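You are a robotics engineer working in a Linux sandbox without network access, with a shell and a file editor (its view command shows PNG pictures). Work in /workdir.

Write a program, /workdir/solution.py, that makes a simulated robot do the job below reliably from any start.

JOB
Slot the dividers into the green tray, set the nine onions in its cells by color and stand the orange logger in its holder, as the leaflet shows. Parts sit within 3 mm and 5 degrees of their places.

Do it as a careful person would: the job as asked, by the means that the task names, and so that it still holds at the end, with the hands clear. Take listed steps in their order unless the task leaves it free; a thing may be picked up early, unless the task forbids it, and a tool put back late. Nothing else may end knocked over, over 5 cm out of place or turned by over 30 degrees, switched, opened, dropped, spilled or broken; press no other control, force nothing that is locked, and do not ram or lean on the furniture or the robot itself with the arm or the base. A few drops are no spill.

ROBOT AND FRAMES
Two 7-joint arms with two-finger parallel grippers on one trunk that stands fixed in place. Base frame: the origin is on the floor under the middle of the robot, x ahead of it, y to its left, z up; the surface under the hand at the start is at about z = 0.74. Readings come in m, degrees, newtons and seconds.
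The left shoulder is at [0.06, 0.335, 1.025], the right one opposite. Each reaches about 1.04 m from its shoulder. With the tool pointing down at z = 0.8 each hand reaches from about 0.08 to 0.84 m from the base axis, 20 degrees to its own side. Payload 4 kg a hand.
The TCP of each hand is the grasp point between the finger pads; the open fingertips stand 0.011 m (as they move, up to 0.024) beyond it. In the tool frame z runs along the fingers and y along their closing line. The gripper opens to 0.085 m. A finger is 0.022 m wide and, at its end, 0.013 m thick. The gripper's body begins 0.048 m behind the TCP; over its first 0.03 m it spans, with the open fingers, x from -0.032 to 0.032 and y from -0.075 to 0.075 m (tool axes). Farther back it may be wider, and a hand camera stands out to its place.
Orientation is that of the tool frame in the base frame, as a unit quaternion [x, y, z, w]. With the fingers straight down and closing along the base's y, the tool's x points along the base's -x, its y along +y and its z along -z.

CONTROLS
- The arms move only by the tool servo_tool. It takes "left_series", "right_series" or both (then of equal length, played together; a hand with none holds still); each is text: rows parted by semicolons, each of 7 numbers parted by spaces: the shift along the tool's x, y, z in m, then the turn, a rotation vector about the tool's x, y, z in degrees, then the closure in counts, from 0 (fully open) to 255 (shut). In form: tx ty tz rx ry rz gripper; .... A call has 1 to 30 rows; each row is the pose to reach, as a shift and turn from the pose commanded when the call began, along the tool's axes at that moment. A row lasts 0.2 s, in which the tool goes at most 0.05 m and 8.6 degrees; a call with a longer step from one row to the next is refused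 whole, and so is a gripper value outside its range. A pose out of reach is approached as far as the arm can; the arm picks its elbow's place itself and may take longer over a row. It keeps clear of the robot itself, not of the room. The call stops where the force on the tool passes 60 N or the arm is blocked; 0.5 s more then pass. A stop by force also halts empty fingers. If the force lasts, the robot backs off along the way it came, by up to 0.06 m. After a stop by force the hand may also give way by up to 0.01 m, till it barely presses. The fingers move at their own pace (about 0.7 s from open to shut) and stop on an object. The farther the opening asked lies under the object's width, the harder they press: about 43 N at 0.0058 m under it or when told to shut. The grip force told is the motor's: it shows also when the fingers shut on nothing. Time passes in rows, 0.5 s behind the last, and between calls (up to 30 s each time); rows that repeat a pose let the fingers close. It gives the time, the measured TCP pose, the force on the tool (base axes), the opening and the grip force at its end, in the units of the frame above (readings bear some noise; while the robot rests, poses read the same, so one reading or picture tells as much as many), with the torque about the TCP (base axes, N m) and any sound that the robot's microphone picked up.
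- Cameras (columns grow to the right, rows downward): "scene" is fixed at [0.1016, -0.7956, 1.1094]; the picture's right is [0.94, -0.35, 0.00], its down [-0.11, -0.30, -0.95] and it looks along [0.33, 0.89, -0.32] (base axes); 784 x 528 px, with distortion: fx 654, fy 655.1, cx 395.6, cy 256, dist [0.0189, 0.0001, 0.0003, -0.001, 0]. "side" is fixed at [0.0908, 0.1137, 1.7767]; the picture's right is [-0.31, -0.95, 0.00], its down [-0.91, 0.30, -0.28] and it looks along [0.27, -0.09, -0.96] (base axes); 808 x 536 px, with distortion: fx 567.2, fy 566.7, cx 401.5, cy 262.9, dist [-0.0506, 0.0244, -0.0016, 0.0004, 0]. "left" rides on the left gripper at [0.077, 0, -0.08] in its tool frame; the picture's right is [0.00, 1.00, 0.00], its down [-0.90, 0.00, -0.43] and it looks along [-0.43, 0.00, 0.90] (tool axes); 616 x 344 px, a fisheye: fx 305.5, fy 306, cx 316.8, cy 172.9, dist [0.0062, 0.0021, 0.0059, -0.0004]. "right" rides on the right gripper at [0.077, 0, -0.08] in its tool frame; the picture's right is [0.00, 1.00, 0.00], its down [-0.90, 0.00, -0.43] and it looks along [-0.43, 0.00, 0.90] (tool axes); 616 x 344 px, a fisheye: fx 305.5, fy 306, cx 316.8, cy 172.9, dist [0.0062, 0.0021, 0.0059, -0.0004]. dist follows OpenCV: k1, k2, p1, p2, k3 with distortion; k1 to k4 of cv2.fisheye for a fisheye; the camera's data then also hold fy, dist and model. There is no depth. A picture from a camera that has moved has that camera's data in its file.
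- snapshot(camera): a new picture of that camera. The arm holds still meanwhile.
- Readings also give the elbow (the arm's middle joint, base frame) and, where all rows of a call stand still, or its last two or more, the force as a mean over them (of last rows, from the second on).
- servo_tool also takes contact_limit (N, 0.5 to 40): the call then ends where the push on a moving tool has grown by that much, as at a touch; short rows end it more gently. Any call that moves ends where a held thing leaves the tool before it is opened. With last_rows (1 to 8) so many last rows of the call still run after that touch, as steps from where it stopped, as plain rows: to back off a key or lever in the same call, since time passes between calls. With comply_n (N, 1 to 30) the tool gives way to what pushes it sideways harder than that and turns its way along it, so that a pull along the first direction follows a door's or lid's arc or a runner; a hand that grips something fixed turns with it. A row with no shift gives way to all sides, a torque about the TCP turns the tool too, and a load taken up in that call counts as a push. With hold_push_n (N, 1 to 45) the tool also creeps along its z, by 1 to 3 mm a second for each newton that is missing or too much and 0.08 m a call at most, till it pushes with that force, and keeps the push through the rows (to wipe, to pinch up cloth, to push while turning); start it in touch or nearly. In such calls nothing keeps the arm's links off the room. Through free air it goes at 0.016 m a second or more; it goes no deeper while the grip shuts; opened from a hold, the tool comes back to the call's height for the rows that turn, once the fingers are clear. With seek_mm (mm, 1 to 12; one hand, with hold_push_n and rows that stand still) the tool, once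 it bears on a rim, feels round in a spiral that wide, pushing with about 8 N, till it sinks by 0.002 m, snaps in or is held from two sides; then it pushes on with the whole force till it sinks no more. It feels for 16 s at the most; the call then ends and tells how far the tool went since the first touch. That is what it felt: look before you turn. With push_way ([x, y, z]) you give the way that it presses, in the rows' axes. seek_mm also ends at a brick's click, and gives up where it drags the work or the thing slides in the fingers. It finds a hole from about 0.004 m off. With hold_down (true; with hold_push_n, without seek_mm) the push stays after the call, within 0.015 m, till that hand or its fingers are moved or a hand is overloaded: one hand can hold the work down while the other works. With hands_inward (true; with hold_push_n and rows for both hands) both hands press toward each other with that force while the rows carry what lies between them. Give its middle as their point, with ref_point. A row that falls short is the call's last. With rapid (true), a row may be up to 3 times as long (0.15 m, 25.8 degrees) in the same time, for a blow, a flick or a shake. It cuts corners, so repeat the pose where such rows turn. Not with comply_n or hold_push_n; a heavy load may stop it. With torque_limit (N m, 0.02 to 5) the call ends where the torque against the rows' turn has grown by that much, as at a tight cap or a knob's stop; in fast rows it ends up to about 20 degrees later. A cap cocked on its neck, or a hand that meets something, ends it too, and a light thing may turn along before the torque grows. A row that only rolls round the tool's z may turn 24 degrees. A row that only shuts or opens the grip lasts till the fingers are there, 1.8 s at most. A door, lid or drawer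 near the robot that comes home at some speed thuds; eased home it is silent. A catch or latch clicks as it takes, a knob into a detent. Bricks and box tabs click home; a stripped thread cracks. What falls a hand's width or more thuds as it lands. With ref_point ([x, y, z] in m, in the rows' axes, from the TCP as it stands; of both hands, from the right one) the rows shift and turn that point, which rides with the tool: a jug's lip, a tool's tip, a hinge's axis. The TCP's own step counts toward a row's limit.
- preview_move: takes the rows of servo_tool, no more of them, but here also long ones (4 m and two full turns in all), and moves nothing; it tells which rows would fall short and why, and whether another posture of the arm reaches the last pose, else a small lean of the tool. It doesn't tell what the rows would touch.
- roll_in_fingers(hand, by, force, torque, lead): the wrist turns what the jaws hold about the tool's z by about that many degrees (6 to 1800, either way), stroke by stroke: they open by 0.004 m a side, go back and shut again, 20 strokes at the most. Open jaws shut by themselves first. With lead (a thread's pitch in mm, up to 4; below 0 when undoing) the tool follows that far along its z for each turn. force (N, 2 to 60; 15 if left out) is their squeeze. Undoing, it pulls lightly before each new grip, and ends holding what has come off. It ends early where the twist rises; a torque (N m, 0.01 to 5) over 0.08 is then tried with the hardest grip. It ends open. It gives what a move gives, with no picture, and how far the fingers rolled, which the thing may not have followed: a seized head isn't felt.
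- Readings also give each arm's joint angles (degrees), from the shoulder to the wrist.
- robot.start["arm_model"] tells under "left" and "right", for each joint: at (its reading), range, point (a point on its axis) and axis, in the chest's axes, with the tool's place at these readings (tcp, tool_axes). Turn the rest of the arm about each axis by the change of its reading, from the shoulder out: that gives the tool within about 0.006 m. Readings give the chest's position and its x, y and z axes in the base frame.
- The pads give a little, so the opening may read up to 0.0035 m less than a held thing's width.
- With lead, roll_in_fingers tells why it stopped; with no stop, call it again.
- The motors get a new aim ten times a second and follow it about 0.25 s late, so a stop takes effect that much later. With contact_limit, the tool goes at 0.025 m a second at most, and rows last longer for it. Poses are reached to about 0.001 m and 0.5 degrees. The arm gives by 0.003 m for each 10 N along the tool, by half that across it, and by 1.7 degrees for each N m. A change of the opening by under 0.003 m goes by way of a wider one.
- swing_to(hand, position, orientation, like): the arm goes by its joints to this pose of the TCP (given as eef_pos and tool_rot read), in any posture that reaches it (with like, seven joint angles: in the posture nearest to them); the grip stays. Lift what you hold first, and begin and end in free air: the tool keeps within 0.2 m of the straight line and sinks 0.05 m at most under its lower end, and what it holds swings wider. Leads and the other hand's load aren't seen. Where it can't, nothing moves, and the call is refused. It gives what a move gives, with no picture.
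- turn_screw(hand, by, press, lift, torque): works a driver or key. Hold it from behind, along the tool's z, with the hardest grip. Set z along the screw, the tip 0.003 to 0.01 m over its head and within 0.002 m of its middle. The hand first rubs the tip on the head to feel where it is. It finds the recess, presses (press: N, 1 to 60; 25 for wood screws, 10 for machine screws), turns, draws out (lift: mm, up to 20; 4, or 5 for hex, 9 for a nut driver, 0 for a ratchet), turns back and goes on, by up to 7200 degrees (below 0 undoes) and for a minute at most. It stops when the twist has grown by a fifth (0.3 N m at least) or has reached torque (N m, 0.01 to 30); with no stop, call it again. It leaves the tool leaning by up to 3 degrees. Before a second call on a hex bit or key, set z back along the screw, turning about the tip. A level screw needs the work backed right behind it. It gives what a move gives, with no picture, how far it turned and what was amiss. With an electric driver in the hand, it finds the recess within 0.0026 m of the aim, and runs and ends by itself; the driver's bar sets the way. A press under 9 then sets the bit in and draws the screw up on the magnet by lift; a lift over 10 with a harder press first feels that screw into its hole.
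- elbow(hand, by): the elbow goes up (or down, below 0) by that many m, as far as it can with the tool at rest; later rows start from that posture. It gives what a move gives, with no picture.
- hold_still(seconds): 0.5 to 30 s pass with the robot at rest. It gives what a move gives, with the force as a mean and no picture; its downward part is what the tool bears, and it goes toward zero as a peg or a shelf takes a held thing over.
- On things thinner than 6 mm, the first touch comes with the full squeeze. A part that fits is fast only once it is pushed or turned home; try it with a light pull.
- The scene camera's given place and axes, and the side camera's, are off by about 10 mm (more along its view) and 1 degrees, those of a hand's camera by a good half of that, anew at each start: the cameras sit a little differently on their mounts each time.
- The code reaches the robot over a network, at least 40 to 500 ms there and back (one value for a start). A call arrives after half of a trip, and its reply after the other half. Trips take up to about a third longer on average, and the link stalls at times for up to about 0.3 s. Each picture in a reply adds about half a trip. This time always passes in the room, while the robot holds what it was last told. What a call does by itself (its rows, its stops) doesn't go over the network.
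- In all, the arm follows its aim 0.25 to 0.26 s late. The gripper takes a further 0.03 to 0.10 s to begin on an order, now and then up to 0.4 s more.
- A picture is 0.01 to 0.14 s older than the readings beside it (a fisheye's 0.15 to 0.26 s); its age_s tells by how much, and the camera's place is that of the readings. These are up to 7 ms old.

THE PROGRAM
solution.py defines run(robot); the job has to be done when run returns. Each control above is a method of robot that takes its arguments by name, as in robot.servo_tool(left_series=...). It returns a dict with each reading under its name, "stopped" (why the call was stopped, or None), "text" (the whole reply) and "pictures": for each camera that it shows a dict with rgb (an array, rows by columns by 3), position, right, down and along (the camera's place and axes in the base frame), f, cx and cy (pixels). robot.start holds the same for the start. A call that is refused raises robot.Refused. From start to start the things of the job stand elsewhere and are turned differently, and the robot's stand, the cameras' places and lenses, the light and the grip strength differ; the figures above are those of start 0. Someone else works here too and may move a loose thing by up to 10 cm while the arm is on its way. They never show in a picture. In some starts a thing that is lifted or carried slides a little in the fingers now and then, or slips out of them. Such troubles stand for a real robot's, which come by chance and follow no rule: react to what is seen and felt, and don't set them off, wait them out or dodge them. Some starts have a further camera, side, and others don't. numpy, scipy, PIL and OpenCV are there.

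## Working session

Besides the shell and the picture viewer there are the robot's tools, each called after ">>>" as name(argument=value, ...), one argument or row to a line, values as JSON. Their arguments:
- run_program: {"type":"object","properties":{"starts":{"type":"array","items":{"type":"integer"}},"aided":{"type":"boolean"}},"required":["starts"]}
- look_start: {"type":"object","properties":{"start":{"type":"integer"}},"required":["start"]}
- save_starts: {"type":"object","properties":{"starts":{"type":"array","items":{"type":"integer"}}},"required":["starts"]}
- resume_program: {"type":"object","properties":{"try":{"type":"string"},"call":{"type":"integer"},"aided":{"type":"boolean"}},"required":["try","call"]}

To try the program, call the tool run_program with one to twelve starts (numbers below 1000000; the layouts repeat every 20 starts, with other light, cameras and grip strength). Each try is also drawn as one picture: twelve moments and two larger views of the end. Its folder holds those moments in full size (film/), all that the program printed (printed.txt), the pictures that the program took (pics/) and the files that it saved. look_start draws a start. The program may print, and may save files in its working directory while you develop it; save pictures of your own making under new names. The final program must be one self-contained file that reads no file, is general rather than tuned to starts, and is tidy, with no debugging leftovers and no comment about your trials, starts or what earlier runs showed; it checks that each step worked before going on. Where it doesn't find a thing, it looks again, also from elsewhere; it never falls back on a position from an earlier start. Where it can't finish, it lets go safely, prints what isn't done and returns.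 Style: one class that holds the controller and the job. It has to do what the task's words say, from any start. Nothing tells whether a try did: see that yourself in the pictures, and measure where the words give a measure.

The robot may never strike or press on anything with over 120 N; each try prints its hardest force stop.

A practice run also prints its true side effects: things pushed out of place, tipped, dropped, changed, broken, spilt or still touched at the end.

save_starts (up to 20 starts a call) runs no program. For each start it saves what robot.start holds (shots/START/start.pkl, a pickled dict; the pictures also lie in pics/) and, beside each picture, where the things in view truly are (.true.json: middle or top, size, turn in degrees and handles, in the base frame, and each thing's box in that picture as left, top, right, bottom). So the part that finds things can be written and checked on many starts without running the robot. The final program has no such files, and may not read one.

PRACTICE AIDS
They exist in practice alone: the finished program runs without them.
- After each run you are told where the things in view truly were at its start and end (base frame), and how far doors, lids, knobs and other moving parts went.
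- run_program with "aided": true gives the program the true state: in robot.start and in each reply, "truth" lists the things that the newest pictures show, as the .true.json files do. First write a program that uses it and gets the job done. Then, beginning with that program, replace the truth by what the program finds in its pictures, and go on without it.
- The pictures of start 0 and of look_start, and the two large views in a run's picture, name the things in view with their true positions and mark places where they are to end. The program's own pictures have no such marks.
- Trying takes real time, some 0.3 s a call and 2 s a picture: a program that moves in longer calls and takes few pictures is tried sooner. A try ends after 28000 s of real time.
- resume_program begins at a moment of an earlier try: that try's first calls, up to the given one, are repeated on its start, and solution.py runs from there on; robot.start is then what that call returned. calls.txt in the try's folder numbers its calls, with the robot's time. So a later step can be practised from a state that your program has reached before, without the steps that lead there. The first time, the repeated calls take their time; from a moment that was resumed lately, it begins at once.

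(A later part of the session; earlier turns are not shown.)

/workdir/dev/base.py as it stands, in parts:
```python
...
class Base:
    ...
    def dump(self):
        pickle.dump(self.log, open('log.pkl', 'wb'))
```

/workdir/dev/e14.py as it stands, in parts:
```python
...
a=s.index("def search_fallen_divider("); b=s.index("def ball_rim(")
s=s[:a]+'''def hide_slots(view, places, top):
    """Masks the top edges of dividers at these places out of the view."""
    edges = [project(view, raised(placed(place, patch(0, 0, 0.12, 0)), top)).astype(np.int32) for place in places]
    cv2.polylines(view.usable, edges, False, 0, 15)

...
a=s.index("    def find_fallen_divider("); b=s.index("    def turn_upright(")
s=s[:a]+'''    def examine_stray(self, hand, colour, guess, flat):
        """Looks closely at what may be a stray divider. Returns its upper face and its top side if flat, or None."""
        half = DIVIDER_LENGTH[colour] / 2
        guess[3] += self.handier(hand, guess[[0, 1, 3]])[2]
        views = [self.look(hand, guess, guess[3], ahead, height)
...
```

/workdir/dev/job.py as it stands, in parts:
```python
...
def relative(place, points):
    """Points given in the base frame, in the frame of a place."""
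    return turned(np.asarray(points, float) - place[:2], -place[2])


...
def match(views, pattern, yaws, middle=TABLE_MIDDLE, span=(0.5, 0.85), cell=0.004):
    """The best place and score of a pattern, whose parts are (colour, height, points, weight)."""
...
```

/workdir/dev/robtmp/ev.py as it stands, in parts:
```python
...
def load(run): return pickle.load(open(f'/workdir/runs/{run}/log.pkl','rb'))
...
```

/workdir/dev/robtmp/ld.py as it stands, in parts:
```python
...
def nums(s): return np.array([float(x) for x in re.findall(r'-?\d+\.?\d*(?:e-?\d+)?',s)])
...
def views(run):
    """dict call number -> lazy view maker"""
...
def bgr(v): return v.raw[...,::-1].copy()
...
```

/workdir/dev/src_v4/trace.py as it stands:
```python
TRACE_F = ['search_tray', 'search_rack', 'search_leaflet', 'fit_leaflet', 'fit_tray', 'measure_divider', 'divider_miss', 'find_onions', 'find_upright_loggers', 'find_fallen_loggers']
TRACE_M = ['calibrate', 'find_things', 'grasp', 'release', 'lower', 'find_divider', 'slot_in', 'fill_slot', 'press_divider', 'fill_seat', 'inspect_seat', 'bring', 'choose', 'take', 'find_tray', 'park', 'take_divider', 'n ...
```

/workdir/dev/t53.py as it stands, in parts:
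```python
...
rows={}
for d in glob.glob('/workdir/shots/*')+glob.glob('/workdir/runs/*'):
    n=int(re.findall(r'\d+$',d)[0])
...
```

```bash
cd /workdir/dev; sed -n 1,330p src/e_job.py
```

```text
    # Gripping

    def room(self, points, skip=None):
        """How far these points are from the tray, the rack, the leaflet's foot and every known thing but skip."""
        spots = points[..., :2]
        leaflet = nested(self.leaflet, [0, LEAFLET_DEPTH / 2, 0])
        shapes = [(distance(spots, thing.spot) - thing.reach, thing.top) for thing in self.things if thing is not skip]
        shapes += [(box_gap(self.tray, TRAY_HALF, spots), RIM),
                   (box_gap(nested(self.tray, LABEL), LABEL_HALF, spots), RIM),
                   (distance(spots, placed(self.tray, CUP)) - CUP_RADIUS, RIM),
                   (box_gap(self.rack, RACK_HALF, spots), RACK_TOP),
                   (box_gap(leaflet, [LEAFLET_HALF_WIDTH, LEAFLET_DEPTH / 2], spots), RIM)]
        return np.min([np.maximum(gap, points[..., 2] - top) for gap, top in shapes], 0)

    def cell_of(self, thing):
        """The middle of the cell that the thing is in, or None."""
        if box_gap(self.tray, TRAY_HALF, thing.spot) > 0:
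            return None
        return placed(self.tray, CELL_PITCH * np.clip(np.round(relative(self.tray, thing.spot) / CELL_PITCH), -1, 1))

    def slack(self, thing):
        """How much wider than the thing the fingers open; a cell leaves them little room."""
        return 0.018 if self.cell_of(thing) is None else 0.005

    def stances(self, thing, choices=None):
        """For each (hand, pitch) that reaches it, the best pose in which to grip the thing or to let go of it."""
        cell, margin = self.cell_of(thing), 0.008
        outline = np.concatenate([finger_outline(2 * thing.radius + self.slack(thing)), HAND_CORNERS])
        if cell is not None:
            choices = [(self.tray[2] + DIAGONALS, 0)]
        elif thing.lying is not None and not choices:
            choices = [([thing.lying, thing.lying + 180], pitch) for pitch in PITCHES]
            choices.append(([thing.lying + 180], RIGHTING_PITCH))
            margin -= HALF_OPEN_GAIN
        stances = {}
        for yaws, pitch in choices or [(YAWS, pitch) for pitch in PITCHES]:
            axes = tool_axes(yaws, pitch)
            poses = np.c_[thing.grip - thing.beyond * axes[..., 2], yaws, np.full(len(yaws), pitch)]
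            if cell is None:
                room = self.room(poses[:, None, :3] + outline @ axes.transpose(0, 2, 1), thing).min(1)
                crowding = 400 * np.maximum(0.012 - room, 0) + 1500 * np.maximum(-room, 0)
            else:
                poses[:, :2] = cell
                crowding = 2000 * abs(axes[:, :2, 1] @ (thing.spot - cell))
            for hand in HANDS:
                cost = self.strain(hand, poses, margin) + crowding + (hand != self.active)
                if np.isfinite(cost.min()):
                    stances[hand, pitch] = SimpleNamespace(cost=cost.min(), hand=hand, pose=poses[cost.argmin()],
                                                           thing=thing)
        return stances

    def grasp(self, hand, pose, name, point, width, slack):
        """Grips a thing of this width, noting where its point lies in the hand."""
        self.set_gap(hand, width + slack)
        self.travel(hand, at_height(pose, max(CARRY, pose[2] + 0.04)))
        self.glide(hand, at_height(pose, pose[2] + 0.04))
        self.feel(hand, pose, 5, 0.004)
        if self.pose[hand][2] > pose[2] + 0.003:
            raise RuntimeError('the fingers met something above the %s' % name)
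        position, axes = self.measured(hand)
        self.set_gap(hand, 0)
        if not max(width - 0.006, width / 2) < self.gap(hand) < width + 0.003:
            raise RuntimeError('the fingers missed the %s' % name)
        offset = (point - position) @ axes * [1, 0, 1]
        self.held[hand] = SimpleNamespace(name=name, width=width, slack=slack, least_gap=self.gap(hand) / 2,
                                          origin=pose, offset=offset, pitch=pose_of(position, axes)[4],
                                          balls=held_balls(name, offset))

    def lift(self, hand):
        self.glide(hand, at_height(self.pose[hand], self.pose[hand][2] + 0.03), 0.01)
        self.rise(hand)

    def holding_at(self, hand, point, yaw, tilt=0.0):
        """The tool pose that brings the held thing's point there."""
        held = self.held[hand]
        return np.r_[point - tool_axes(yaw, held.pitch + tilt) @ held.offset, yaw, held.pitch + tilt]

    def lower(self, hand, pose):
        """Lowers the held thing. Returns True if it has touched down with the hand at the pose."""
        self.travel(hand, at_height(pose, CARRY))
        high, near, low = (self.near_turn(hand, at_height(pose, pose[2] + lift)) for lift in (0.06, 0.03, -0.012))
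        self.glide(hand, high)
        self.follow(hand, np.concatenate([steps(high, near, 0.004), steps(near, low, 0.002)]), contact_limit=3.5)
        return bool(self.state['stopped']) and self.pose[hand][2] < pose[2] + 0.008

    def release(self, hand, slack):
        """Opens by the slack and lifts the hand straight up."""
        width, self.held[hand] = self.held[hand].width, None
        self.set_gap(hand, width + slack)
        self.glide(hand, at_height(self.pose[hand], self.pose[hand][2] + 0.035), 0.01)

    def put_back(self, hand):
        """Returns the held thing and sways it between the loosened fingers, so that it settles where it was."""
        held = self.held[hand]
        self.lower(hand, held.origin)
        self.set_gap(hand, held.width + 0.004)
        for aside in (0, 0.004, -0.004, 0):
            self.feel(hand, held.origin + np.r_[turned([0, aside], held.origin[3]), 0, 0, 0], 3)
        self.release(hand, held.slack)

    def let_go(self):
        """Puts back whatever the hands hold and lifts them clear."""
        for hand in HANDS:
            if self.held[hand]:
                self.put_back(hand)
            elif self.grip[hand] == counts(0):
                self.set_gap(hand, self.gap(hand) + 0.008)
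            self.rise(hand)

    # Dividers

    def find_divider(self, hand, colour):
        """The place of a divider of this colour in the rack, with its yaw as the hand should take it."""
        top = RACK_FLOOR + DIVIDER_HEIGHT - 0.002
        self.set_gap(hand, 0.085)
        for height in (LOOK, LOOK + 0.03, OVERLOOK):
            before = self.rack + self.handier(hand, self.rack)
            view = self.look(hand, before, before[2], 0.1, height)
            self.rack = self.search(search_rack, 'rack', [view], before)
            if distance(before, self.rack) > 0.012 or abs(wrap(before[2] - self.rack[2], 180)) > 8:
                self.rack_slot = None
            if distance(before, self.rack) > 0.03:
                continue
            slots = [nested(self.rack + self.handier(hand, self.rack), [0, y, 0]) for y in RACK_SLOTS]
            shares = [max(share(view, colour, raised(placed(slot, patch(0, y, 0.045, 0)), top))
                          for y in np.arange(-0.006, 0.0061, 0.001)) for slot in slots]
            for index in np.argsort(-np.round(shares, 1), kind='stable'):
                if shares[index] > 0.3:
                    view = self.look(hand, slots[index], slots[index][2], DIVIDER_LENGTH[colour] / 2 + 0.005)
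                    place = measure_divider(view, slots[index], colour)
                    if place is not None:
                        return place
        raise RuntimeError('no %s divider was found in the rack' % colour)

    def nearest_slot(self, place):
        """The place itself if it is in a slot of the rack, going by the slot last used; else the nearest that is."""
        if self.rack_slot is None:
            return place
        along, across = relative(self.rack_slot, place[:2])
        slot = nested(self.rack_slot, [along, across - wrap(across, RACK_PITCH), 0])
        slot[2] = place[2] + wrap(slot[2] - place[2], 180)
        return place if distance(placed(place, RACK_COMBS), placed(slot, RACK_COMBS)).max() < 0.003 else slot

    def grasp_divider(self, hand, colour, place, floor):
        """Grips an upright divider by its middle. If it has to be put back, it goes to the rack's slot last used."""
        def grips(spot, level):
            return np.array([np.r_[np.r_[spot[:2], level + 0.010] - fingertip(0) * tool_axes(spot[2], pitch)[:, 2],
                                   spot[2], pitch] for pitch in (0, 8, 15)])

        poses, origins = grips(place, floor), grips(self.rack_slot, RACK_FLOOR)
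        cost = self.strain(hand, poses) + self.strain(hand, origins)
        if np.isinf(cost.min()):
            raise RuntimeError('the %s divider is out of reach' % colour)
        self.grasp(hand, poses[cost.argmin()], colour + ' divider', np.r_[place[:2], floor], DIVIDER_THICKNESS, 0.016)
        self.held[hand].origin = origins[cost.argmin()]

    def take_divider(self, hand, colour):
        """Picks a divider from the rack. One that rests askew on a comb is first put back straight."""
        for _ in range(2):
            self.let_go()
            place = self.find_divider(hand, colour)
            self.rack_slot, self.astray = self.nearest_slot(place), True
            self.grasp_divider(hand, colour, place, RACK_FLOOR)
            self.lift(hand)
            if self.rack_slot is place:
                return

    def examine_stray(self, hand, colour, guess, flat):
        """Looks closely at what may be a stray divider. Returns its upper face and its top side if flat, or None."""
        half, width = DIVIDER_LENGTH[colour] / 2, DIVIDER_HEIGHT if flat else DIVIDER_THICKNESS
        place = guess[[0, 1, 3]] + self.handier(hand, guess[[0, 1, 3]])
        views = [self.look(hand, placed(place, [0, aside]), place[2], half + ahead, height)
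                 for aside, ahead, height in ((0.012, 0.01, LOOK + 0.02), (-0.012, -0.01, OVERLOOK))]
        guess = search_stray_divider(views, colour, flat, place[:2], place[2] + np.arange(-8, 9),
                                     np.linspace(TABLE, RIM, 8))
        face = None if guess is None else fit_stray_divider(views, guess, colour, width)
        if face is None or share(views[0], colour, on_face(face, half, 0, np.linspace([-0.9, 0], [0.9, 0]))) < 0.7:
            return None
        top = top_side(views[0], face, colour) if flat else 0
        return SimpleNamespace(face=face, top=top) if top or not flat else None

    def find_stray(self, hand, colour):
        """The divider last taken, if it is not in its slot of the rack but somewhere from there to the tray."""
        slot, half = self.rack_slot, DIVIDER_LENGTH[colour] / 2
        self.set_gap(hand, 0.085)
        if measure_divider(self.look(hand, slot, slot[2], half + 0.005), slot, colour) is not None:
            return None
        for part, turn in ((0.1, 0), (0.5, 0), (0.9, 0), (-0.3, 0), (0.3, 60), (0.7, -60)):
            spot = slot[:2] + part * (self.tray - slot)[:2]
            view = self.look(hand, spot, self.facing(hand, spot) + turn, 0.12, OVERLOOK)
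            for flat in (True, False):
                guess = search_stray_divider([view], colour, flat, spot, np.arange(0, 180, 1.5), (TABLE, RACK_TOP, RIM))
                stray = guess is not None and self.examine_stray(hand, colour, guess, flat)
                if stray:
                    return stray
                hide_slots(view, [nested(self.rack, [0, y, 0]) for y in RACK_SLOTS], RACK_FLOOR + DIVIDER_HEIGHT)
                hide_slots(view, [nested(self.tray, local) for _, local in SLOTS], RIM)
        return None

    def pusher(self, hand, colour, face, way):
        """The pose, and its cost, in which the shut fingers stand behind a flat divider to push it this way."""
        tips = on_face(face, DIVIDER_LENGTH[colour] / 2 + 0.018, 0, np.array([way, 0]))
        tips[2] = max(tips[2] - 0.007, TABLE - 0.002)
        poses = np.array([np.r_[tips - fingertip(0) * tool_axes(face[3], pitch)[:, 2], face[3], pitch]
                          for pitch in (0, 8, 15)])
        cost = self.strain(hand, poses) + 1500 * max(0.012 - self.room(tips + 0.02 * UP), 0)
        return SimpleNamespace(cost=cost.min(), pose=poses[cost.argmin()])

    def plan_pickup(self, hand, colour, face, margin):
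        """How far to push a flat divider along itself, and the pose that then leaves the fingers this margin."""
        axes, half, gap = tool_axes(*face[3:]), DIVIDER_LENGTH[colour] / 2, DIVIDER_HEIGHT + FLAT_SLACK
        stock, options = [half + 0.002, RACK_SLOTS[-1] + 0.004], []
        for push, along in itertools.product(0.005 * np.arange(-24, 25), np.linspace(-1, 1, 5) * (half - 0.01)):
            tips = face[:3] + raised(push * heading(face[3]), 0) + axes @ [along, 0, 0.008]
            tips[2] = max(tips[2], TABLE + 0.011 * abs(axes[2, 0]))
            pose = np.r_[tips - fingertip(gap) * axes[:, 2], face[3:]]
            fingers = pose[:3] + finger_outline(gap) @ axes.T
            room = min(self.room(fingers).min(), box_gap(self.rack, stock, fingers[:, :2]).min())
            cost = self.strain(hand, pose[None])[0] + 1500 * max(margin - room, 0) + 20 * abs(along)
            if push:
                swept = placed(face[[0, 1, 3]], patch(np.sign(push) * half + push / 2, 0, abs(push) / 2, 0.016))
                cost += 2 + 40 * abs(push) + 300 * max(-self.room(raised(swept, face[2])).min(), 0)
                cost += self.pusher(hand, colour, face, np.sign(push)).cost
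            options.append(SimpleNamespace(cost=cost, push=push, pose=pose))
        return cheapest(options)

    def push_along(self, hand, colour, face, length):
        """Pushes a flat divider along itself by its end."""
        pose = self.pusher(hand, colour, face, np.sign(length)).pose
        self.set_gap(hand, 0)
        self.travel(hand, at_height(pose, CARRY))
        self.glide(hand, at_height(pose, pose[2] + 0.045))
        self.feel(hand, pose, 2)
        self.feel(hand, self.pose[hand] + np.r_[(length + 0.01 * np.sign(length)) * heading(face[3]), 0.0005, 0, 0], 5)
        self.rise(hand)

    def turn_upright(self, hand, colour, top):
        """The other hand takes the flat divider by its free end and rolls it upright, and this hand grips it anew."""
        other, yaw = HANDS[hand == 'left'], -90 * SIDE[hand]
        middle, across = TURNING_POINT * [1, SIDE[hand], 1], raised(heading(yaw), 0)
        self.set_gap(other, 0.06)
        self.travel(other, np.r_[middle + DIVIDER_LENGTH[colour] / 2 * across, yaw, -90])
        self.active = hand
        if self.held[hand].offset[0] > 0.01:
            yaw, top = -yaw, -top
        try:
            self.travel(hand, self.holding_at(hand, middle - 0.07 * across, yaw))
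            arrived = self.feel(hand, self.holding_at(hand, middle, yaw), 5, 0.004)
            self.set_gap(other, 0)
            if not arrived or self.gap(other) < DIVIDER_HEIGHT / 2:
                raise RuntimeError('the %s hand did not get hold of the divider' % other)
            self.release(hand, 0.02)
            self.roll(other, -90 * top)
            self.grasp_divider(hand, colour, np.r_[middle[:2], yaw], middle[2] - DIVIDER_HEIGHT / 2)
        finally:
            self.set_gap(other, 0.06)
            self.roll(other, 0, 0.09)
            self.active = other

    def retrieve_divider(self, hand, colour):
        """Picks up the divider last taken if it has gone astray, and holds it upright."""
        for attempt in range(TRIES):
            stray = self.find_stray(hand, colour)
            if stray is None:
                return
            face, down = stray.face, tool_axes(*stray.face[3:])[:, 2]
            if stray.top:
                pickup = self.plan_pickup(hand, colour, face, 0.004 + 0.002 * attempt)
                if pickup.push:
                    self.push_along(hand, colour, face, pickup.push)
                    continue
            try:
                if stray.top:
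                    middle = face[:3] + DIVIDER_THICKNESS / 2 * down
                    self.grasp(hand, pickup.pose, colour + ' divider', middle, DIVIDER_HEIGHT, FLAT_SLACK)
                else:
                    foot = face[:3] + DIVIDER_HEIGHT * down
                    self.grasp_divider(hand, colour, np.r_[foot[:2], face[3]], foot[2])
            except RuntimeError:
                self.let_go()
                continue
            self.held[hand].pitch -= face[4]
            self.lift(hand)
            if stray.top:
                self.turn_upright(hand, colour, stray.top)
            return
        raise RuntimeError('the stray %s divider could not be picked up' % colour)

    def slot_in(self, hand, slot, half):
        """Sets the divider's near end against the wall, swings the far end in and pushes it home."""
        def pose(shift, height, tilt):
            middle = np.r_[placed(slot, [shift - half + half * np.cos(np.radians(tilt)), 0]),
                           height + half * np.sin(np.radians(tilt))]
            return self.near_turn(hand, self.holding_at(hand, middle, slot[2], tilt))

        corners = [pose(0.0025, RIM + 0.005, 3), pose(0.0025, RIM - 0.006, 3), pose(-0.0025, RIM - 0.006, 3),
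                   pose(-0.0025, RIM - 0.006, 0), pose(-0.0015, RIM - 0.014, 0)]
        rows = np.concatenate([steps(a, b, 0.0015, 0.4) for a, b in zip(corners, corners[1:])])
        self.glide(hand, pose(0.0025, RIM + 0.025, 3))
        if not (self.feel(hand, corners[0], 6, 0.004) and self.follow(hand, rows, contact_limit=6)):
            return False
        home = pose(-0.0015, FLOOR, 0)
        self.feel(hand, at_height(home, home[2] - 0.003), 6)
        return self.pose[hand][2] < home[2] + 0.008

    def insert_divider(self, hand, colour, local):
        half = DIVIDER_LENGTH[colour] / 2
        for nudge in NUDGES:
            local = local + self.handier(hand, nested(self.tray, local))
            self.find_tray(hand, local[2], local[:2], half)
            if self.slot_in(hand, nested(nested(self.tray, local), np.r_[nudge, 0]), half):
                self.release(hand, 0.012)
                return
        raise RuntimeError('the %s divider would not go into its slot' % colour)

    def press_divider(self, hand, slot):
        """Presses both ends of a divider down. Returns how far it feels from being home; infinite if it isn't there."""
        self.set_gap(hand, 0)
        misses = []
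        for end in (-0.075, 0.075):
            home = np.r_[placed(slot, [end, 0]), RIM + fingertip(0), slot[2], 0]
            self.travel(hand, at_height(home, CARRY))
            untouched = self.feel(hand, at_height(home, home[2] - 0.008), 10, 0.003)
            misses.append(np.inf if untouched else abs(self.pose[hand][2] - home[2]))
            self.rise(hand)
        return max(misses)

    def inspect_slot(self, hand, colour, local):
        """How far the divider is from being home in its slot; infinite if it isn't there."""
        across = np.add(local, [0, 0, 90])
```

```bash
cd /workdir/dev; sed -n 330,570p src/e_job.py; cat ld.py ev.py ed.py src/harness.py src/trace.py
```

```text
        across = np.add(local, [0, 0, 90])
        across += self.handier(hand, nested(self.tray, across))
        self.set_gap(hand, 0.085)
        self.find_tray(hand, across[2])
        place = nested(self.tray, across)
        return divider_miss(self.look(hand, place, place[2], 0.12), nested(self.tray, local), colour)

    def fill_slot(self, colour, local):
        """Slots a divider in. If it doesn't look home it is pressed, and if it doesn't feel so, taken out again."""
        hand = hand_for(self.rack + self.tray)
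        miss = self.inspect_slot(hand, colour, local)
        if np.isinf(miss):
            if self.astray and self.rack_slot is not None:
                self.retrieve_divider(hand, colour)
            if not self.held[hand]:
                self.take_divider(hand, colour)
            self.insert_divider(hand, colour, local)
            miss = self.inspect_slot(hand, colour, local)
        if miss > DIVIDER_TOLERANCE:
            slot = nested(self.tray, local + self.handier(hand, nested(self.tray, local)))
            miss = self.press_divider(hand, slot)
            if FELT_TOLERANCE < miss < np.inf and self.rack_slot is not None:
                self.grasp_divider(hand, colour, slot, FLOOR)
                self.put_back(hand)
            if miss > FELT_TOLERANCE:
                raise RuntimeError('a %s divider is not home in its slot' % colour)
        self.astray = False

    # Onions and logger

    def seat(self, name, local):
        """The thing as it is to end."""
        return thing_at(name, placed(self.tray, local), FLOOR)

    def occupant(self, seat):
        return next((thing for thing in self.things if distance(thing.spot, seat.spot) < 0.025), None)

    def loose(self, name, views=()):
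        """The things of this name that are in none of its seats, as known after these views, or None."""
        for view in views:
            self.note(view)
        seated = [self.occupant(self.seat(*seat)) for seat in SEATS if seat[0] == name]
        return [thing for thing in self.things
                if thing.name == name and not any(thing is other for other in seated)] or None

    def find_loose(self, name):
        return self.search(lambda views: self.loose(name, views), name, [], self.pose[self.active])

    def direct_moves(self, picks, places):
        """The ways to go from one of these stances to one of those without changing the grip."""
        return [SimpleNamespace(cost=picks[key].cost + places[key].cost, pick=picks[key], place=places[key])
                for key in picks if key in places]

    def choose(self, name, local):
        """The thing for this seat, such that it and the later seats of its kind are filled most easily."""
        things = self.find_loose(name)
        seats = [self.seat(*seat) for seat in SEATS[SEATS.index((name, local)):] if seat[0] == name]
        picks, places = ([self.stances(thing) for thing in group] for group in (things, seats))
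        costs = [[min([move.cost for move in self.direct_moves(pick, place)] + [STOPOVER_COST if pick else 100])
                  for place in places] for pick in picks]
        orders = itertools.permutations(range(len(things)), min(len(things), len(seats)))
        return things[min(orders, key=lambda order: sum(costs[i][k] for k, i in enumerate(order)))[0]]

    def righting(self, hand, pitch, spot):
        """The stance in which to leave a fallen logger at the spot: stood up, or else laid so that it can be."""
        sideways = self.facing(hand, spot) + np.array([-80, 80])
        if pitch == RIGHTING_PITCH:
            target, pitch, yaws = thing_at('logger', spot, TABLE), pitch - 90, sideways[[heading(sideways)[0].argmax()]]
            extra = 300 * max(0.55 - distance(spot, self.shoulder[hand]), 0)
        else:
            target, yaws, extra = thing_at('logger', spot, TABLE, lying=sideways[0]), sideways, 120
        stance = self.stances(target, [(yaws, pitch)]).get((hand, pitch))
        if stance:
            stance.cost += extra
        return stance

    def stopovers(self, thing, picks, places):
        """The moves to free spots on the table from which the thing can go on to one of the places."""
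        for spot, room in zip(self.spare, self.room(raised(self.spare, TABLE)) - thing.reach):
            if room < 0.016:
                continue
            stops = self.stances(thing_at(thing.name, spot, TABLE, thing.radius))
            onward = min((move.cost for move in self.direct_moves(stops, places)), default=100)
            extra = STOPOVER_COST + 50 * max(0.046 - room, 0)
            for key, pick in picks.items():
                stop = stops.get(key) if thing.lying is None else self.righting(*key, spot)
                if stop:
                    yield SimpleNamespace(cost=pick.cost + stop.cost + onward + extra, pick=pick, place=stop)

    def plan(self, thing, seat, hands=HANDS):
        """The next move for the thing: to the seat if one grip will do, else to a free spot on the table."""
        picks = {key: pick for key, pick in self.stances(thing).items() if pick.hand in hands}
        places = self.stances(seat)
        moves = self.direct_moves(picks, places) if thing.level == TABLE and thing.lying is None else []
        if all(move.cost > STOPOVER_COST for move in moves):
            moves += self.stopovers(thing, picks, places)
        if not moves:
            raise RuntimeError('the %s is out of reach' % thing.name)
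        return cheapest(moves)

    def take(self, guess, seat):
        """Looks closely at a thing and picks it up. Returns the move begun, or None if the thing isn't there."""
        self.forget(guess.spot)
        pick = self.plan(guess, seat).pick
        self.set_gap(pick.hand, 0.085)
        for ahead, height in ((0.05, CARRY), (0.0, LOOK), (0.06, OVERLOOK)):
            self.note(self.look(pick.hand, guess.spot, pick.pose[3], ahead, height))
            thing = self.occupant(guess)
            if thing:
                break
        if thing is None or thing.name != guess.name:
            return None
        move = self.plan(thing, seat, [pick.hand])
        self.grasp(pick.hand, move.pick.pose, thing.name, thing.grip, 2 * thing.radius, self.slack(thing))
        self.lift(pick.hand)
        return move

    def set_down(self, move, target, yaw):
        """Lowers the held thing to where the target is and lets go. Returns False if something was in the way."""
        hand, tilt = move.pick.hand, move.place.pose[4] - move.pick.pose[4]
        if not self.lower(hand, self.holding_at(hand, target.grip, yaw, tilt)):
            return False
        self.forget(move.pick.thing.spot)
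        self.things.append(target)
        self.release(hand, self.slack(target))
        return True

    def bring(self, name, local):
        """Clears the seat and sets a thing of this name in it."""
        for _ in range(10):
            seat = self.seat(name, local)
            move = self.take(self.occupant(seat) or self.choose(name, local), seat)
            if move is None:
                continue
            hand, target, yaw = move.pick.hand, move.place.thing, move.place.pose[3]
            if target is not seat:
                spare, self.spare = self.spare, self.spare[distance(self.spare, target.spot) > 0.06]
                if not self.set_down(move, target, yaw):
                    raise RuntimeError('the %s could not be set down on the table' % target.name)
                self.spare = spare
                continue
            turn = yaw - self.tray[2]
            for nudge in NUDGES:
                self.find_tray(hand, turn)
                if self.set_down(move, self.seat(name, local + nudge), self.tray[2] + turn):
                    return
            raise RuntimeError('the %s would not go into its place' % name)
        raise RuntimeError('no %s could be brought to its place' % name)

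    def inspect_seat(self, name, local, tolerance):
        """Whether a thing of this name sits in the seat, within the tolerance."""
        stances = self.stances(self.seat(name, local))
        if not stances:
            raise RuntimeError('the place of the %s is out of reach' % name)
        stance = cheapest(stances.values())
        expected = self.occupant(self.seat(name, local))
        for ahead in (0.03, 0.07, -0.01) if expected else (0.03,):
            view = self.find_tray(stance.hand, stance.pose[3] - self.tray[2], local, ahead)
            seat = self.seat(name, local)
            self.forget(seat.spot)
            self.note(view)
            thing = self.occupant(seat)
            if thing:
                return thing.name == name and distance(thing.spot, seat.spot) < tolerance
        return False

    def fill_seat(self, name, local, onion_tolerance):
        tolerance = LOGGER_TOLERANCE if name == 'logger' else onion_tolerance
        if not self.inspect_seat(name, local, tolerance):
            self.bring(name, local)
            if not self.inspect_seat(name, local, tolerance):
                raise RuntimeError('the %s is off its place' % name)

    # The job

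    def spots_on_table(self):
        """Spots that lie amid the things on the table, and so are on it too."""
        corners = grid([-1, 1], [-1, 1]).reshape(-1, 2)
        known = np.concatenate([[thing.spot for thing in self.things], placed(self.tray, corners * TRAY_HALF),
                                placed(self.rack, corners * RACK_HALF),
                                placed(self.leaflet, corners * [LEAFLET_HALF_WIDTH, 0])])
        spots = grid(*(np.arange(low, high, 0.03) for low, high in zip(known.min(0), known.max(0)))).reshape(-1, 2)
        return spots[(raised(spots, 1) @ ConvexHull(known).equations.T).max(1) < -0.01]

    def find_things(self, views):
        """Surveys the table, sets up both cameras and notes where everything is."""
        for x in (0.47, 0.53, 0.40):
            views = views + self.survey('right', x) + self.survey('left', x)
            self.leaflet = search_leaflet(views)
            if self.leaflet is not None:
                break
        else:
            raise RuntimeError('the leaflet was not found')
        self.tray = self.search(search_tray, 'tray', views, TABLE_MIDDLE)
        closer = self.calibrate('right') + self.calibrate('left')
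        for view in views + closer:
            aim(view, self.mount[view.hand])
        self.leaflet = fit_leaflet(views, self.leaflet)
        for view in views:
            hide_leaflet(view, self.leaflet)
        self.rack = self.search(search_rack, 'rack', views, self.tray)
        for view in views + closer:
            self.note(view)
        self.find_loose('logger')
        self.spare = self.spots_on_table()

    def persist(self, step, *arguments):
        """Tries a step afresh till it goes through. Returns None then, or else its last fault."""
        for _ in range(TRIES):
            try:
                self.let_go()
                return step(*arguments)
            except (RuntimeError, ValueError, self.robot.Refused) as error:
                fault = error
                print('A step failed: %s.' % fault)
        return fault

    def run(self):
        fault = self.persist(self.find_things, [self.view(hand, self.state['pictures'][hand]) for hand in HANDS])
        for slot in SLOTS:
            fault = fault or self.persist(self.fill_slot, *slot)
        if fault:
            print('Not done: the dividers are not all in, and the onions and the logger are not set; %s.' % fault)
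        else:
            for tolerance in ONION_TOLERANCES:
                faults = [self.persist(self.fill_seat, *seat, tolerance) for seat in SEATS]
            for (name, (x, y)), fault in zip(SEATS, faults):
                if fault:
                    print('Not done: the %s at %.0f, %.0f mm in the tray; %s.' % (name, 1000 * x, 1000 * y, fault))
        fault = self.persist(self.park)
        if fault:
            print('Not done: the hands are not clear; %s.' % fault)


def run(robot):
    Job(robot).run()
"""load views from a run folder"""
from job import *
import re,json,glob,os,pickle
from mont import montage
np.set_printoptions(precision=4,suppress=True,linewidth=200)
def nums(s): return np.array([float(x) for x in re.findall(r'-?\d+\.?\d*(?:e-?\d+)?',s)])
def loadpic(p):
    d=json.load(open(p[:-4]+'.json')); d['rgb']=cv2.imread(p)[...,::-1].copy(); return d
M0=np.array([[0,-.9,-.43],[1,0,0],[0,-.43,.9]]); M0=Rotation.from_matrix(M0).as_matrix()
def views(run):
    """dict call number -> lazy view maker"""
    d='/workdir/runs/'+run; lines=open(d+'/trace.txt').read().splitlines()
    pics=sorted(p for p in glob.glob(d+'/pics/*.png') if not os.path.basename(p).startswith('000')); pics.sort(key=lambda p:int(os.path.basename(p).split('_')[0]))
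    last={}; out={}; mounts={}; k=0; cal=None
    for i,l in enumerate(lines):
        s=l.strip()
        m=re.match(r'#(\d+) ([lr])( \w+)? t\d+ \[(.*?)\].* gap (\S+)',s)
        if m: last[m[2]]=(nums(m[4]),float(m[5]))
        m=re.match(r'> calibrate\((\w+)',s)
        if m: cal=m[1]
        if cal and s.startswith('= fit_tray([view, view, view') and 'None' not in s:
            mounts[cal]=nums(s)[-6:]; cal=None
        m=re.match(r'#(\d+) snap (\w+)',s)
        if m:
            assert pics[k].endswith(m[2]+'.png'),(pics[k],s)
            nxt=[x.strip() for x in lines[i+1:i+4] if x.strip().startswith('=')]
            out[int(m[1])]=(m[2],pics[k],last[m[2][0]],nxt[0] if nxt and lines[i+1].strip().startswith('=') else ''); k+=1
    starts={h:loadpic(d+'/pics/000_%s.png'%h)['rgb'] for h in HANDS}
    def get(n,aug=lambda x:x):
        h,p,(tcp,gap),_=out[n]; pic=loadpic(p); pic['rgb']=aug(pic['rgb']); F=Rotation.from_matrix(np.c_[pic['right'],pic['down'],pic['along']]).as_matrix()
        mount=mounts.get(h,np.r_[(np.array(pic['position'])-tcp)@F,0,0,0])
        v=make_view(pic,tcp,F@M0.T,gap,mount,np.percentile(aug(starts[h]),75,(0,1))); v.raw=pic['rgb']; v.hand=h; v.path=p; v.mount=mount; return v
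    return out,get
def truth(n):
    T=[]
    for c in ['scene','left','right','side']:
        try: ts=json.load(open(f'/workdir/shots/{n%20}/pics/000_{c}.true.json'))['things']
        except: continue
        for t in ts:
            if not any(u['name']==t['name'] and u['centre']==t['centre'] for u in T): T.append(t)
    return T
def bgr(v): return v.raw[...,::-1].copy()
def mark(im,v,pts,col=(0,0,255),r=1,s=1):
    for p in project(v,np.reshape(pts,(-1,3))): cv2.circle(im,tuple(int(round(x)) for x in (p+.5)*s-.5),r,col,-1)
"""evaluate aided runs from log.pkl: final errors by the last truth seen of each thing"""
from ld import *
import sys
def body(t): return np.r_[np.array(t['centre'][:2])+turned([-0.016,0.0115],t['yaw']),t['yaw']]
def load(run): return pickle.load(open(f'/workdir/runs/{run}/log.pkl','rb'))
if __name__=='__main__':
    L=load(sys.argv[1]); T=[(i,r['truth']) for i,(n,k,r) in enumerate(L) if not isinstance(r,str) and 'truth' in r]
    print(len(T),len(L)); print(T[-2][0],T[-2][1][:2] if isinstance(T[-2][1],list) else T[-2][1])
import glob
def rep(a,b,count=1):
    hits=[p for p in sorted(glob.glob('/workdir/dev/src/[a-e]_*.py')) if a in open(p).read()]
    assert len(hits)==1,(a,hits); s=open(hits[0]).read(); assert count==0 or s.count(a)==count,(a,s.count(a))
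    open(hits[0],'w').write(s.replace(a,b))


# ---- development harness ----
import pickle, time, traceback, functools, sys
np.set_printoptions(precision=4, suppress=True, linewidth=250)
_LOG = []; _OUT = []; _DEPTH = [0]
def _say(*a):
    _OUT.append('  ' * _DEPTH[0] + ' '.join(str(x) for x in a))
class _Rec:
    def __init__(s, robot):
        s._r = robot; s.start = robot.start; s.Refused = robot.Refused; _LOG.append(('start', {}, robot.start))
    def __getattr__(s, name):
        f = getattr(s._r, name)
        def call(**kw):
            try: r = f(**kw)
            except s.Refused as e:
                _LOG.append((name, kw, str(e))); _say('REFUSED', name, e); raise
            _LOG.append((name, kw, r)); n = len(_LOG) - 1
            if name == 'snapshot': _say('#%d snap %s' % (n, kw['camera']))
            else:
                h = kw.get('hand') or ('left' if 'left_series' in kw else 'right')
                if h + '_eef_pos' in r:
                    _say('#%d %s%s t%.0f' % (n, h[0], '' if name == 'servo_tool' else ' ' + name, r['clock']), r[h + '_eef_pos'], 'F', r.get(h + '_mean force', r[h + '_wrist_force']), 'M', r[h + '_moment'], 'gap', r[h + '_finger_gap'], 'J', np.round(r[h + '_joint angles']).astype(int), 'STOP ' + r['stopped'][11:75] if r['stopped'] else '')
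            return r
        return call
def _short(x):
    if isinstance(x, SimpleNamespace):
        if hasattr(x, 'rgb'): return 'view'
        if hasattr(x, 'reach'): return '<%s %.4f %.4f z%.3f r%.4f%s>' % (x.name.split()[0], *x.spot, x.level, x.radius, '' if x.lying is None else ' lying%.0f' % x.lying)
        return '{' + ' '.join('%s=%s' % (k, _short(v)) for k, v in vars(x).items() if k != 'balls') + '}'
    if isinstance(x, (list, tuple)): return '[' + ', '.join(str(_short(v)) for v in x[:12]) + ']'
    if isinstance(x, np.ndarray): return str(x) if x.size < 10 else 'array'
    if isinstance(x, (float, np.floating)): return round(float(x), 4)
    if callable(x): return getattr(x, '__name__', 'f')
    return x
def _trace(f, method):
    @functools.wraps(f)
    def g(*a, **k):
        head = '%s(%s)' % (f.__name__, ', '.join(str(_short(x)) for x in a[method:]))
        if method: _say('>', head)
        _DEPTH[0] += 1
        try: r = f(*a, **k)
        except Exception as e:
            _DEPTH[0] -= 1; _say('!', f.__name__, repr(e)); raise
        _DEPTH[0] -= 1
        if not method: _say('=', head, '->', _short(r))
        elif r is not None and not hasattr(r, 'rgb'): _say('<', f.__name__, _short(r))
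        return r
    return g
for _n in TRACE_F:
    if _n in globals(): globals()[_n] = _trace(globals()[_n], 0)
for _n in TRACE_M:
    if hasattr(Job, _n): setattr(Job, _n, _trace(getattr(Job, _n), 1))
def run(robot):
    t = time.time()
    try: (EXPERIMENT if 'EXPERIMENT' in globals() else lambda j: j.run())(Job(_Rec(robot)))
    except BaseException as e:
        _say(traceback.format_exc()); print('CRASH', repr(e)[:200], traceback.format_exc().splitlines()[-4:-2])
    print('calls', len(_LOG), 'secs', round(time.time() - t), 'fails', sorted({l.strip().split('Error(')[-1][:48] for l in _OUT if l.strip().startswith('!')}))
    open('trace.txt', 'w').write('\n'.join(_OUT) + '\n')
    if 'REPLAY' not in globals():
        def strip(r):
            if isinstance(r, str): return r
            r = dict(r)
            if 'pictures' in r: r['pictures'] = {c: {k: v for k, v in p.items() if k != 'rgb'} | {'sum': int(p['rgb'].sum())} for c, p in r['pictures'].items()}
            return r
        pickle.dump([(n, k, strip(r)) for n, k, r in _LOG], open('log.pkl', 'wb'))
TRACE_F = ['search_tray', 'search_rack', 'search_leaflet', 'fit_leaflet', 'fit_tray', 'measure_divider', 'search_stray_divider', 'fit_stray_divider', 'divider_miss', 'find_onions', 'find_upright_loggers', 'find_fallen_loggers']
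TRACE_M = ['calibrate', 'find_things', 'grasp', 'release', 'lower', 'find_divider', 'slot_in', 'fill_slot', 'press_divider', 'fill_seat', 'inspect_seat', 'bring', 'choose', 'take', 'find_tray', 'park', 'take_divider', 'nearest_slot', 'put_back', 'retrieve_divider', 'find_stray', 'push_along', 'examine_stray', 'plan_pickup', 'turn_upright', 'roll', 'grasp_divider']
```

```bash
cd /workdir/dev; ls /workdir/runs | tail -30; grep -n "measure_divider\|divider_miss\|snap\|^ *!" /workdir/runs/033_start715/trace.txt | head -90
```

```text
028_start702
028_start703
028_start704
028_start705
028_start706
029_start702
029_start707
029_start708
029_start709
030_start415
030_start533
030_start614
030_start634
030_start641
030_start645
030_start651
030_start653
030_start664
031_start710
031_start711
031_start712
031_start713
032_start710
032_start711
032_start712
032_start714
033_start711
033_start712
033_start714
033_start715
6:  #4 snap right
8:  #6 snap right
10:  #8 snap right
14:  #11 snap left
16:  #13 snap left
18:  #15 snap left
27:    #19 snap right
29:    #21 snap right
31:    #23 snap right
33:    #25 snap right
40:    #28 snap left
42:    #30 snap left
44:    #32 snap left
46:    #34 snap left
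101:    #37 snap left
104:    #39 snap left
105:    = measure_divider(view, [  0.4511   0.392  177.    ], white) -> None
107:    #41 snap left
108:    = measure_divider(view, [  0.4492   0.3561 177.    ], white) -> None
110:    #43 snap left
113:    #45 snap left
114:    = measure_divider(view, [  0.4511   0.392  177.    ], white) -> None
116:    #47 snap left
117:    = measure_divider(view, [  0.4492   0.3561 177.    ], white) -> [  0.4653   0.3539 176.5416]
137:#61 snap left
142:    #64 snap left
145:  #66 snap left
146:  = divider_miss(view, [  0.4495   0.0853 171.0468], white) -> inf
151:      #69 snap left
152:      = measure_divider(view, [  0.4653   0.3539 176.5416], white) -> [  0.4724   0.3521 175.1668]
157:      #72 snap left
160:      #74 snap left
161:      = measure_divider(view, [  0.4511   0.392  177.    ], white) -> None
163:      #76 snap left
164:      = measure_divider(view, [  0.4492   0.3561 177.    ], white) -> None
166:      #78 snap left
169:      #80 snap left
170:      = measure_divider(view, [  0.4511   0.392  177.    ], white) -> None
172:      #82 snap left
173:      = measure_divider(view, [  0.4492   0.3561 177.    ], white) -> None
175:      #84 snap left
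178:      #86 snap left
179:      = measure_divider(view, [  0.4551   0.392  177.    ], white) -> None
181:      #88 snap left
182:      = measure_divider(view, [  0.4532   0.3561 177.    ], white) -> None
184:      #90 snap left
185:      = measure_divider(view, [  0.4569   0.428  177.    ], white) -> None
186:    ! find_divider RuntimeError('no white divider was found in the rack')
187:  ! take_divider RuntimeError('no white divider was found in the rack')
188:! fill_slot RuntimeError('no white divider was found in the rack')
193:    #93 snap left
196:  #95 snap left
197:  = divider_miss(view, [  0.4502   0.0853 171.0866], white) -> inf
202:      #98 snap left
203:      = measure_divider(view, [  0.4653   0.3539 176.5416], white) -> [  0.4833   0.3511 174.9378]
208:      #101 snap left
211:      #103 snap left
212:      = measure_divider(view, [  0.4492   0.3561 177.    ], white) -> None
214:      #105 snap left
215:      = measure_divider(view, [  0.4511   0.392  177.    ], white) -> None
217:      #107 snap left
218:      = measure_divider(view, [  0.4529   0.428  177.    ], white) -> None
220:      #109 snap left
221:      = measure_divider(view, [  0.4548   0.4639 177.    ], white) -> None
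223:      #111 snap left
226:      #113 snap left
227:      = measure_divider(view, [  0.4511   0.392  177.    ], white) -> None
229:      #115 snap left
230:      = measure_divider(view, [  0.4492   0.3561 177.    ], white) -> [  0.4614   0.353  174.9382]
245:    #124 snap left
256:    #131 snap left
267:    #138 snap left
282:    #148 snap left
285:  #150 snap left
286:  = divider_miss(view, [  0.4501   0.0852 171.0958], white) -> 0.0284
318:! fill_slot RuntimeError('a white divider is not home in its slot')
324:    #177 snap left
327:  #179 snap left
328:  = divider_miss(view, [  0.4497   0.0854 171.0689], white) -> inf
333:      #182 snap left
334:      = measure_divider(view, [  0.4614   0.353  174.9382], white) -> [  0.4671   0.3546 175.8549]
339:      #185 snap left
342:      #187 snap left
343:      = measure_divider(view, [  0.4511   0.392  177.    ], white) -> None
345:      #189 snap left
346:      = measure_divider(view, [  0.4492   0.3561 177.    ], white) -> [  0.4644   0.3546 176.0833]
377:      #210 snap left
380:      #212 snap left
381:      = measure_divider(view, [  0.4551   0.392  177.    ], white) -> None
383:      #214 snap left
```

```bash
cd /workdir/dev; cat > t55.py <<'E'
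from ev import *
out,get=views('033_start715'); L=load('033_start715')
ims=[bgr(get(n)) for n in (39,41,47,150)]
cv2.imwrite('/workdir/view/a.png',np.vstack([np.hstack(ims[:2]),np.hstack(ims[2:])]))
for t in L[39][2]['truth']:
    if 'divider' in t['name'] or 'comb' in t['name']: print(t['name'],t['centre'],t['yaw'],t['tilt'])
E
python3 t55.py
```

```text
white divider [0.454, 0.39, 0.766] -3.0 0
blue divider [0.458, 0.461, 0.766] -3.0 0
white divider [0.452, 0.354, 0.766] -3.0 0
blue divider [0.456, 0.426, 0.766] -3.0 0
wooden comb stand [0.455, 0.408, 0.75] -93.0 0
```

View /workdir/view/a.png

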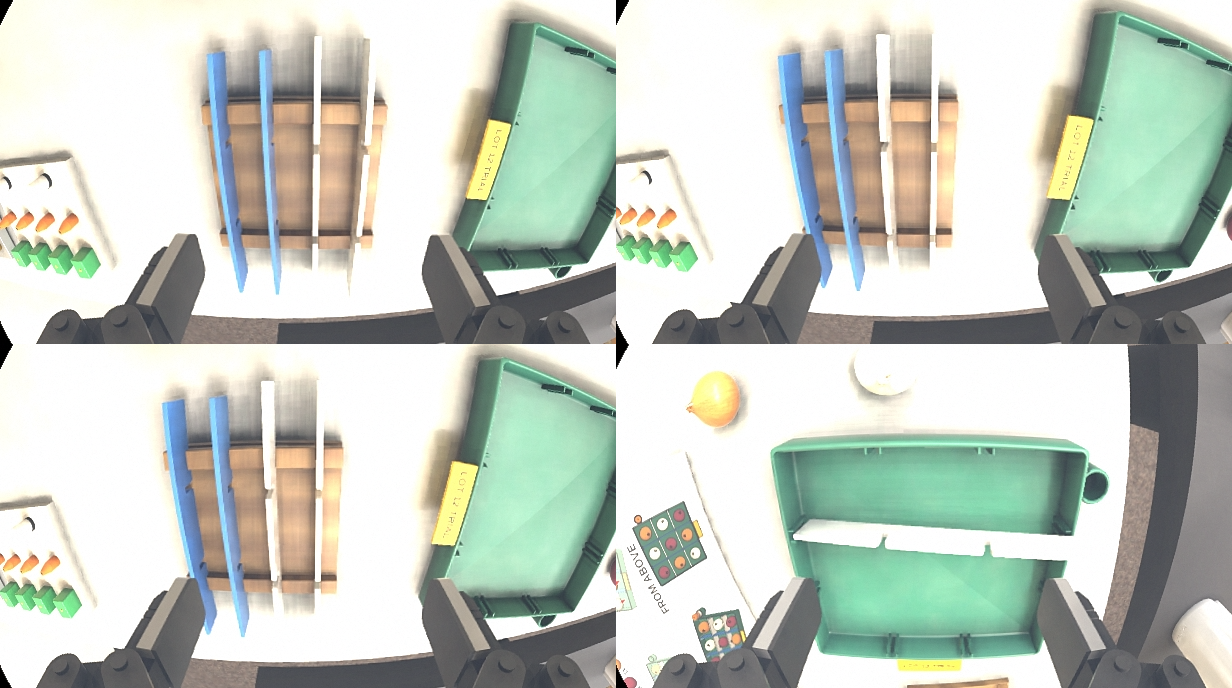

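```bash
cd /workdir/dev; cat > t56.py <<'E'
# gather all measure_divider views: (run, n, guess, colour, result, truth)
from ev import *
import sys
rows=[]
for d in sorted(glob.glob('/workdir/runs/*')):
    run=os.path.basename(d)
    if not os.path.exists(d+'/trace.txt') or int(run[:3])<14: continue
    try: out,get=views(run)
    except Exception as e: print(run,'skip',repr(e)[:60]); continue
    L=None
    for n,o in out.items():
        m=re.match(r'= measure_divider\(view, \[(.*?)\], (\w+)\) -> (.*)',o[3])
        if not m or m[2]!='white': continue
        if L is None: L=load(run) if os.path.exists(d+'/log.pkl') else []
        T=[t for t in (L[n][2].get('truth',[]) if L else []) if t['name']=='white divider']
        rows.append((run,n,nums(m[1]),None if 'None' in m[3] else nums(m[3]),T))
pickle.dump(rows,open('md.pkl','wb')); print(len(rows), sum(bool(r[4]) for r in rows), sum(r[3] is None for r in rows))
import collections; print(collections.Counter(r[0][:3] for r in rows))
E
OMP_NUM_THREADS=1 python3 t56.py
```

```text
014_start10 skip IndexError('list index out of range')
014_start15 skip IndexError('list index out of range')
015_start0 skip IndexError('list index out of range')
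015_start2 skip IndexError('list index out of range')
015_start7 skip IndexError('list index out of range')
015_start9 skip IndexError('list index out of range')
016_start13 skip IndexError('list index out of range')
016_start14 skip IndexError('list index out of range')
016_start17 skip IndexError('list index out of range')
016_start18 skip IndexError('list index out of range')
442 442 340
Counter({'031': 140, '028': 116, '027': 77, '033': 46, '032': 38, '029': 25})
```

```bash
cd /workdir/dev; for r in /workdir/runs/0[12]*; do b=$(basename $r); [ -f $r/trace.txt ] && echo $b $(grep -c measure_divider $r/trace.txt) $(ls $r/pics | wc -l); done | awk '$2>0' | tr '\n' ';'; grep -m2 measure_divider /workdir/runs/017*/trace.txt | head -3; ls /workdir/runs/030_start415 /workdir/runs/022_start2* | head -20
```

```text
013_start12 11 0;013_start17 10 0;014_start10 4 0;014_start15 4 0;015_start0 5 0;015_start2 5 0;015_start7 5 0;015_start9 5 0;016_start13 4 0;016_start14 5 0;016_start17 5 0;016_start18 4 0;017_start101 4 204;017_start103 4 498;017_start106 4 4088;017_start111 4 250;017_start112 4 2304;019_start104 4 234;019_start105 4 228;019_start107 4 224;019_start108 4 244;019_start116 4 232;019_start119 4 190;019_start123 4 260;019_start137 4 220;020_start123 4 212;020_start140 4 194;020_start142 5 204;020_start144 4 202;020_start147 5 210;020_start149 4 202;020_start150 4 204;020_start155 4 192;021_start200 4 208;021_start201 4 192;021_start202 4 202;021_start206 4 192;021_start208 4 192;021_start209 4 196;021_start211 4 202;021_start212 4 196;021_start213 4 202;021_start214 4 192;021_start218 4 198;021_start219 4 192;027_start700 8 112;027_start701 36 260;027_start702 43 290;027_start703 25 226;027_start704 27 206;027_start705 46 390;028_start701 13 156;028_start702 23 174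;028_start703 19 170;028_start704 18 160;028_start705 63 250;028_start706 18 150;029_start702 9 144;029_start707 11 100;029_start708 10 138;029_start709 8 124;/workdir/runs/017_start101/trace.txt:    = measure_divider(view, [  0.3936   0.3569 198.    ], white, 0.004) -> [  0.3992   0.3582 197.5416]
/workdir/runs/017_start101/trace.txt:    = measure_divider(view, [  0.4127   0.3266 198.    ], white, 0.004) -> [  0.4102   0.3242 197.7708]
/workdir/runs/017_start103/trace.txt:    = measure_divider(view, [  0.355    0.3984 150.    ], white, 0.004) -> [  0.3533   0.3975 151.1458]
/workdir/runs/030_start415:
calls.txt
film
film.png
pics
printed.txt
solution.pyls: cannot access '/workdir/runs/010_start12/pics': No such file or directory
ls: cannot access '/workdir/runs/010_start17/pics': No such file or directory
ls: cannot access '/workdir/runs/011_start12/pics': No such file or directory
ls: cannot access '/workdir/runs/012_start12/pics': No such file or directory
ls: cannot access '/workdir/runs/012_start17/pics': No such file or directory
ls: cannot access '/workdir/runs/013_start12/pics': No such file or directory
ls: cannot access '/workdir/runs/013_start17/pics': No such file or directory
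ls: cannot access '/workdir/runs/014_start10/pics': No such file or directory
ls: cannot access '/workdir/runs/014_start15/pics': No such file or directory
ls: cannot access '/workdir/runs/015_start0/pics': No such file or directory
ls: cannot access '/workdir/runs/015_start2/pics': No such file or directory
ls: cannot access '/workdir/runs/015_start7/pics': No such file or directory
ls: cannot access '/workdir/runs/015_start9/pics': No such file or directory
ls: cannot access '/workdir/runs/016_start13/pics': No such file or directory
ls: cannot access '/workdir/runs/016_start14/pics': No such file or directory
ls: cannot access '/workdir/runs/016_start17/pics': No such file or directory
ls: cannot access '/workdir/runs/016_start18/pics': No such file or directory
ls: cannot access '/workdir/runs/022_start2*': No such file or directory
```

```bash
cd /workdir/dev; sed -i 's/(\\w+)\\) -> (\.\*)/(\\w+).*?\\) -> (.*)/; s/int(run\[:3\])<14/int(run[:3])<17/' t56.py; OMP_NUM_THREADS=1 python3 t56.py
cat > t57.py <<'E'
# cache the views of white-divider measures where a divider truly stands straight near the guess
from ev import *
rows=pickle.load(open('md.pkl','rb')); keep=[]; cur=None
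for run,n,g,res,T in rows:
    t=[t for t in T if t['tilt']==0 and abs(t['centre'][2]-0.766)<0.0015 and abs(relative(g,t['centre'][:2])[1])<0.008 and abs(relative(g,t['centre'][:2])[0])<0.03]
    if T and not t: continue
    if not T and res is None: continue
    if cur!=run: out,get=views(run); cur=run
    v=get(n); del v.hue, v.saturation
    keep.append((run,n,g,res,np.r_[t[0]['centre'][:2],t[0]['yaw']] if t else None))
pickle.dump(keep,open('md2.pkl','wb')); print(len(keep), sum(k[4] is not None for k in keep), [k[:2] for k in keep if k[3] is None])
E
OMP_NUM_THREADS=1 python3 t57.py
```

```text
510 486 340
Counter({'031': 140, '028': 116, '027': 77, '033': 46, '032': 38, '029': 25, '021': 24, '020': 18, '019': 16, '017': 10})
179 155 [('027_start704', 109), ('027_start704', 113), ('027_start704', 117), ('028_start701', 179), ('028_start701', 183), ('028_start701', 187), ('028_start702', 110), ('028_start703', 80), ('028_start703', 82), ('028_start703', 86), ('028_start704', 106), ('028_start704', 110), ('028_start704', 114), ('028_start706', 108), ('028_start706', 112), ('028_start706', 116), ('033_start715', 39), ('033_start715', 41), ('033_start715', 45), ('033_start715', 74), ('033_start715', 80), ('033_start715', 86), ('033_start715', 105), ('033_start715', 113), ('033_start715', 187), ('033_start715', 212), ('033_start715', 214), ('033_start715', 220), ('033_start715', 222), ('033_start715', 228), ('033_start715', 230)]
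```

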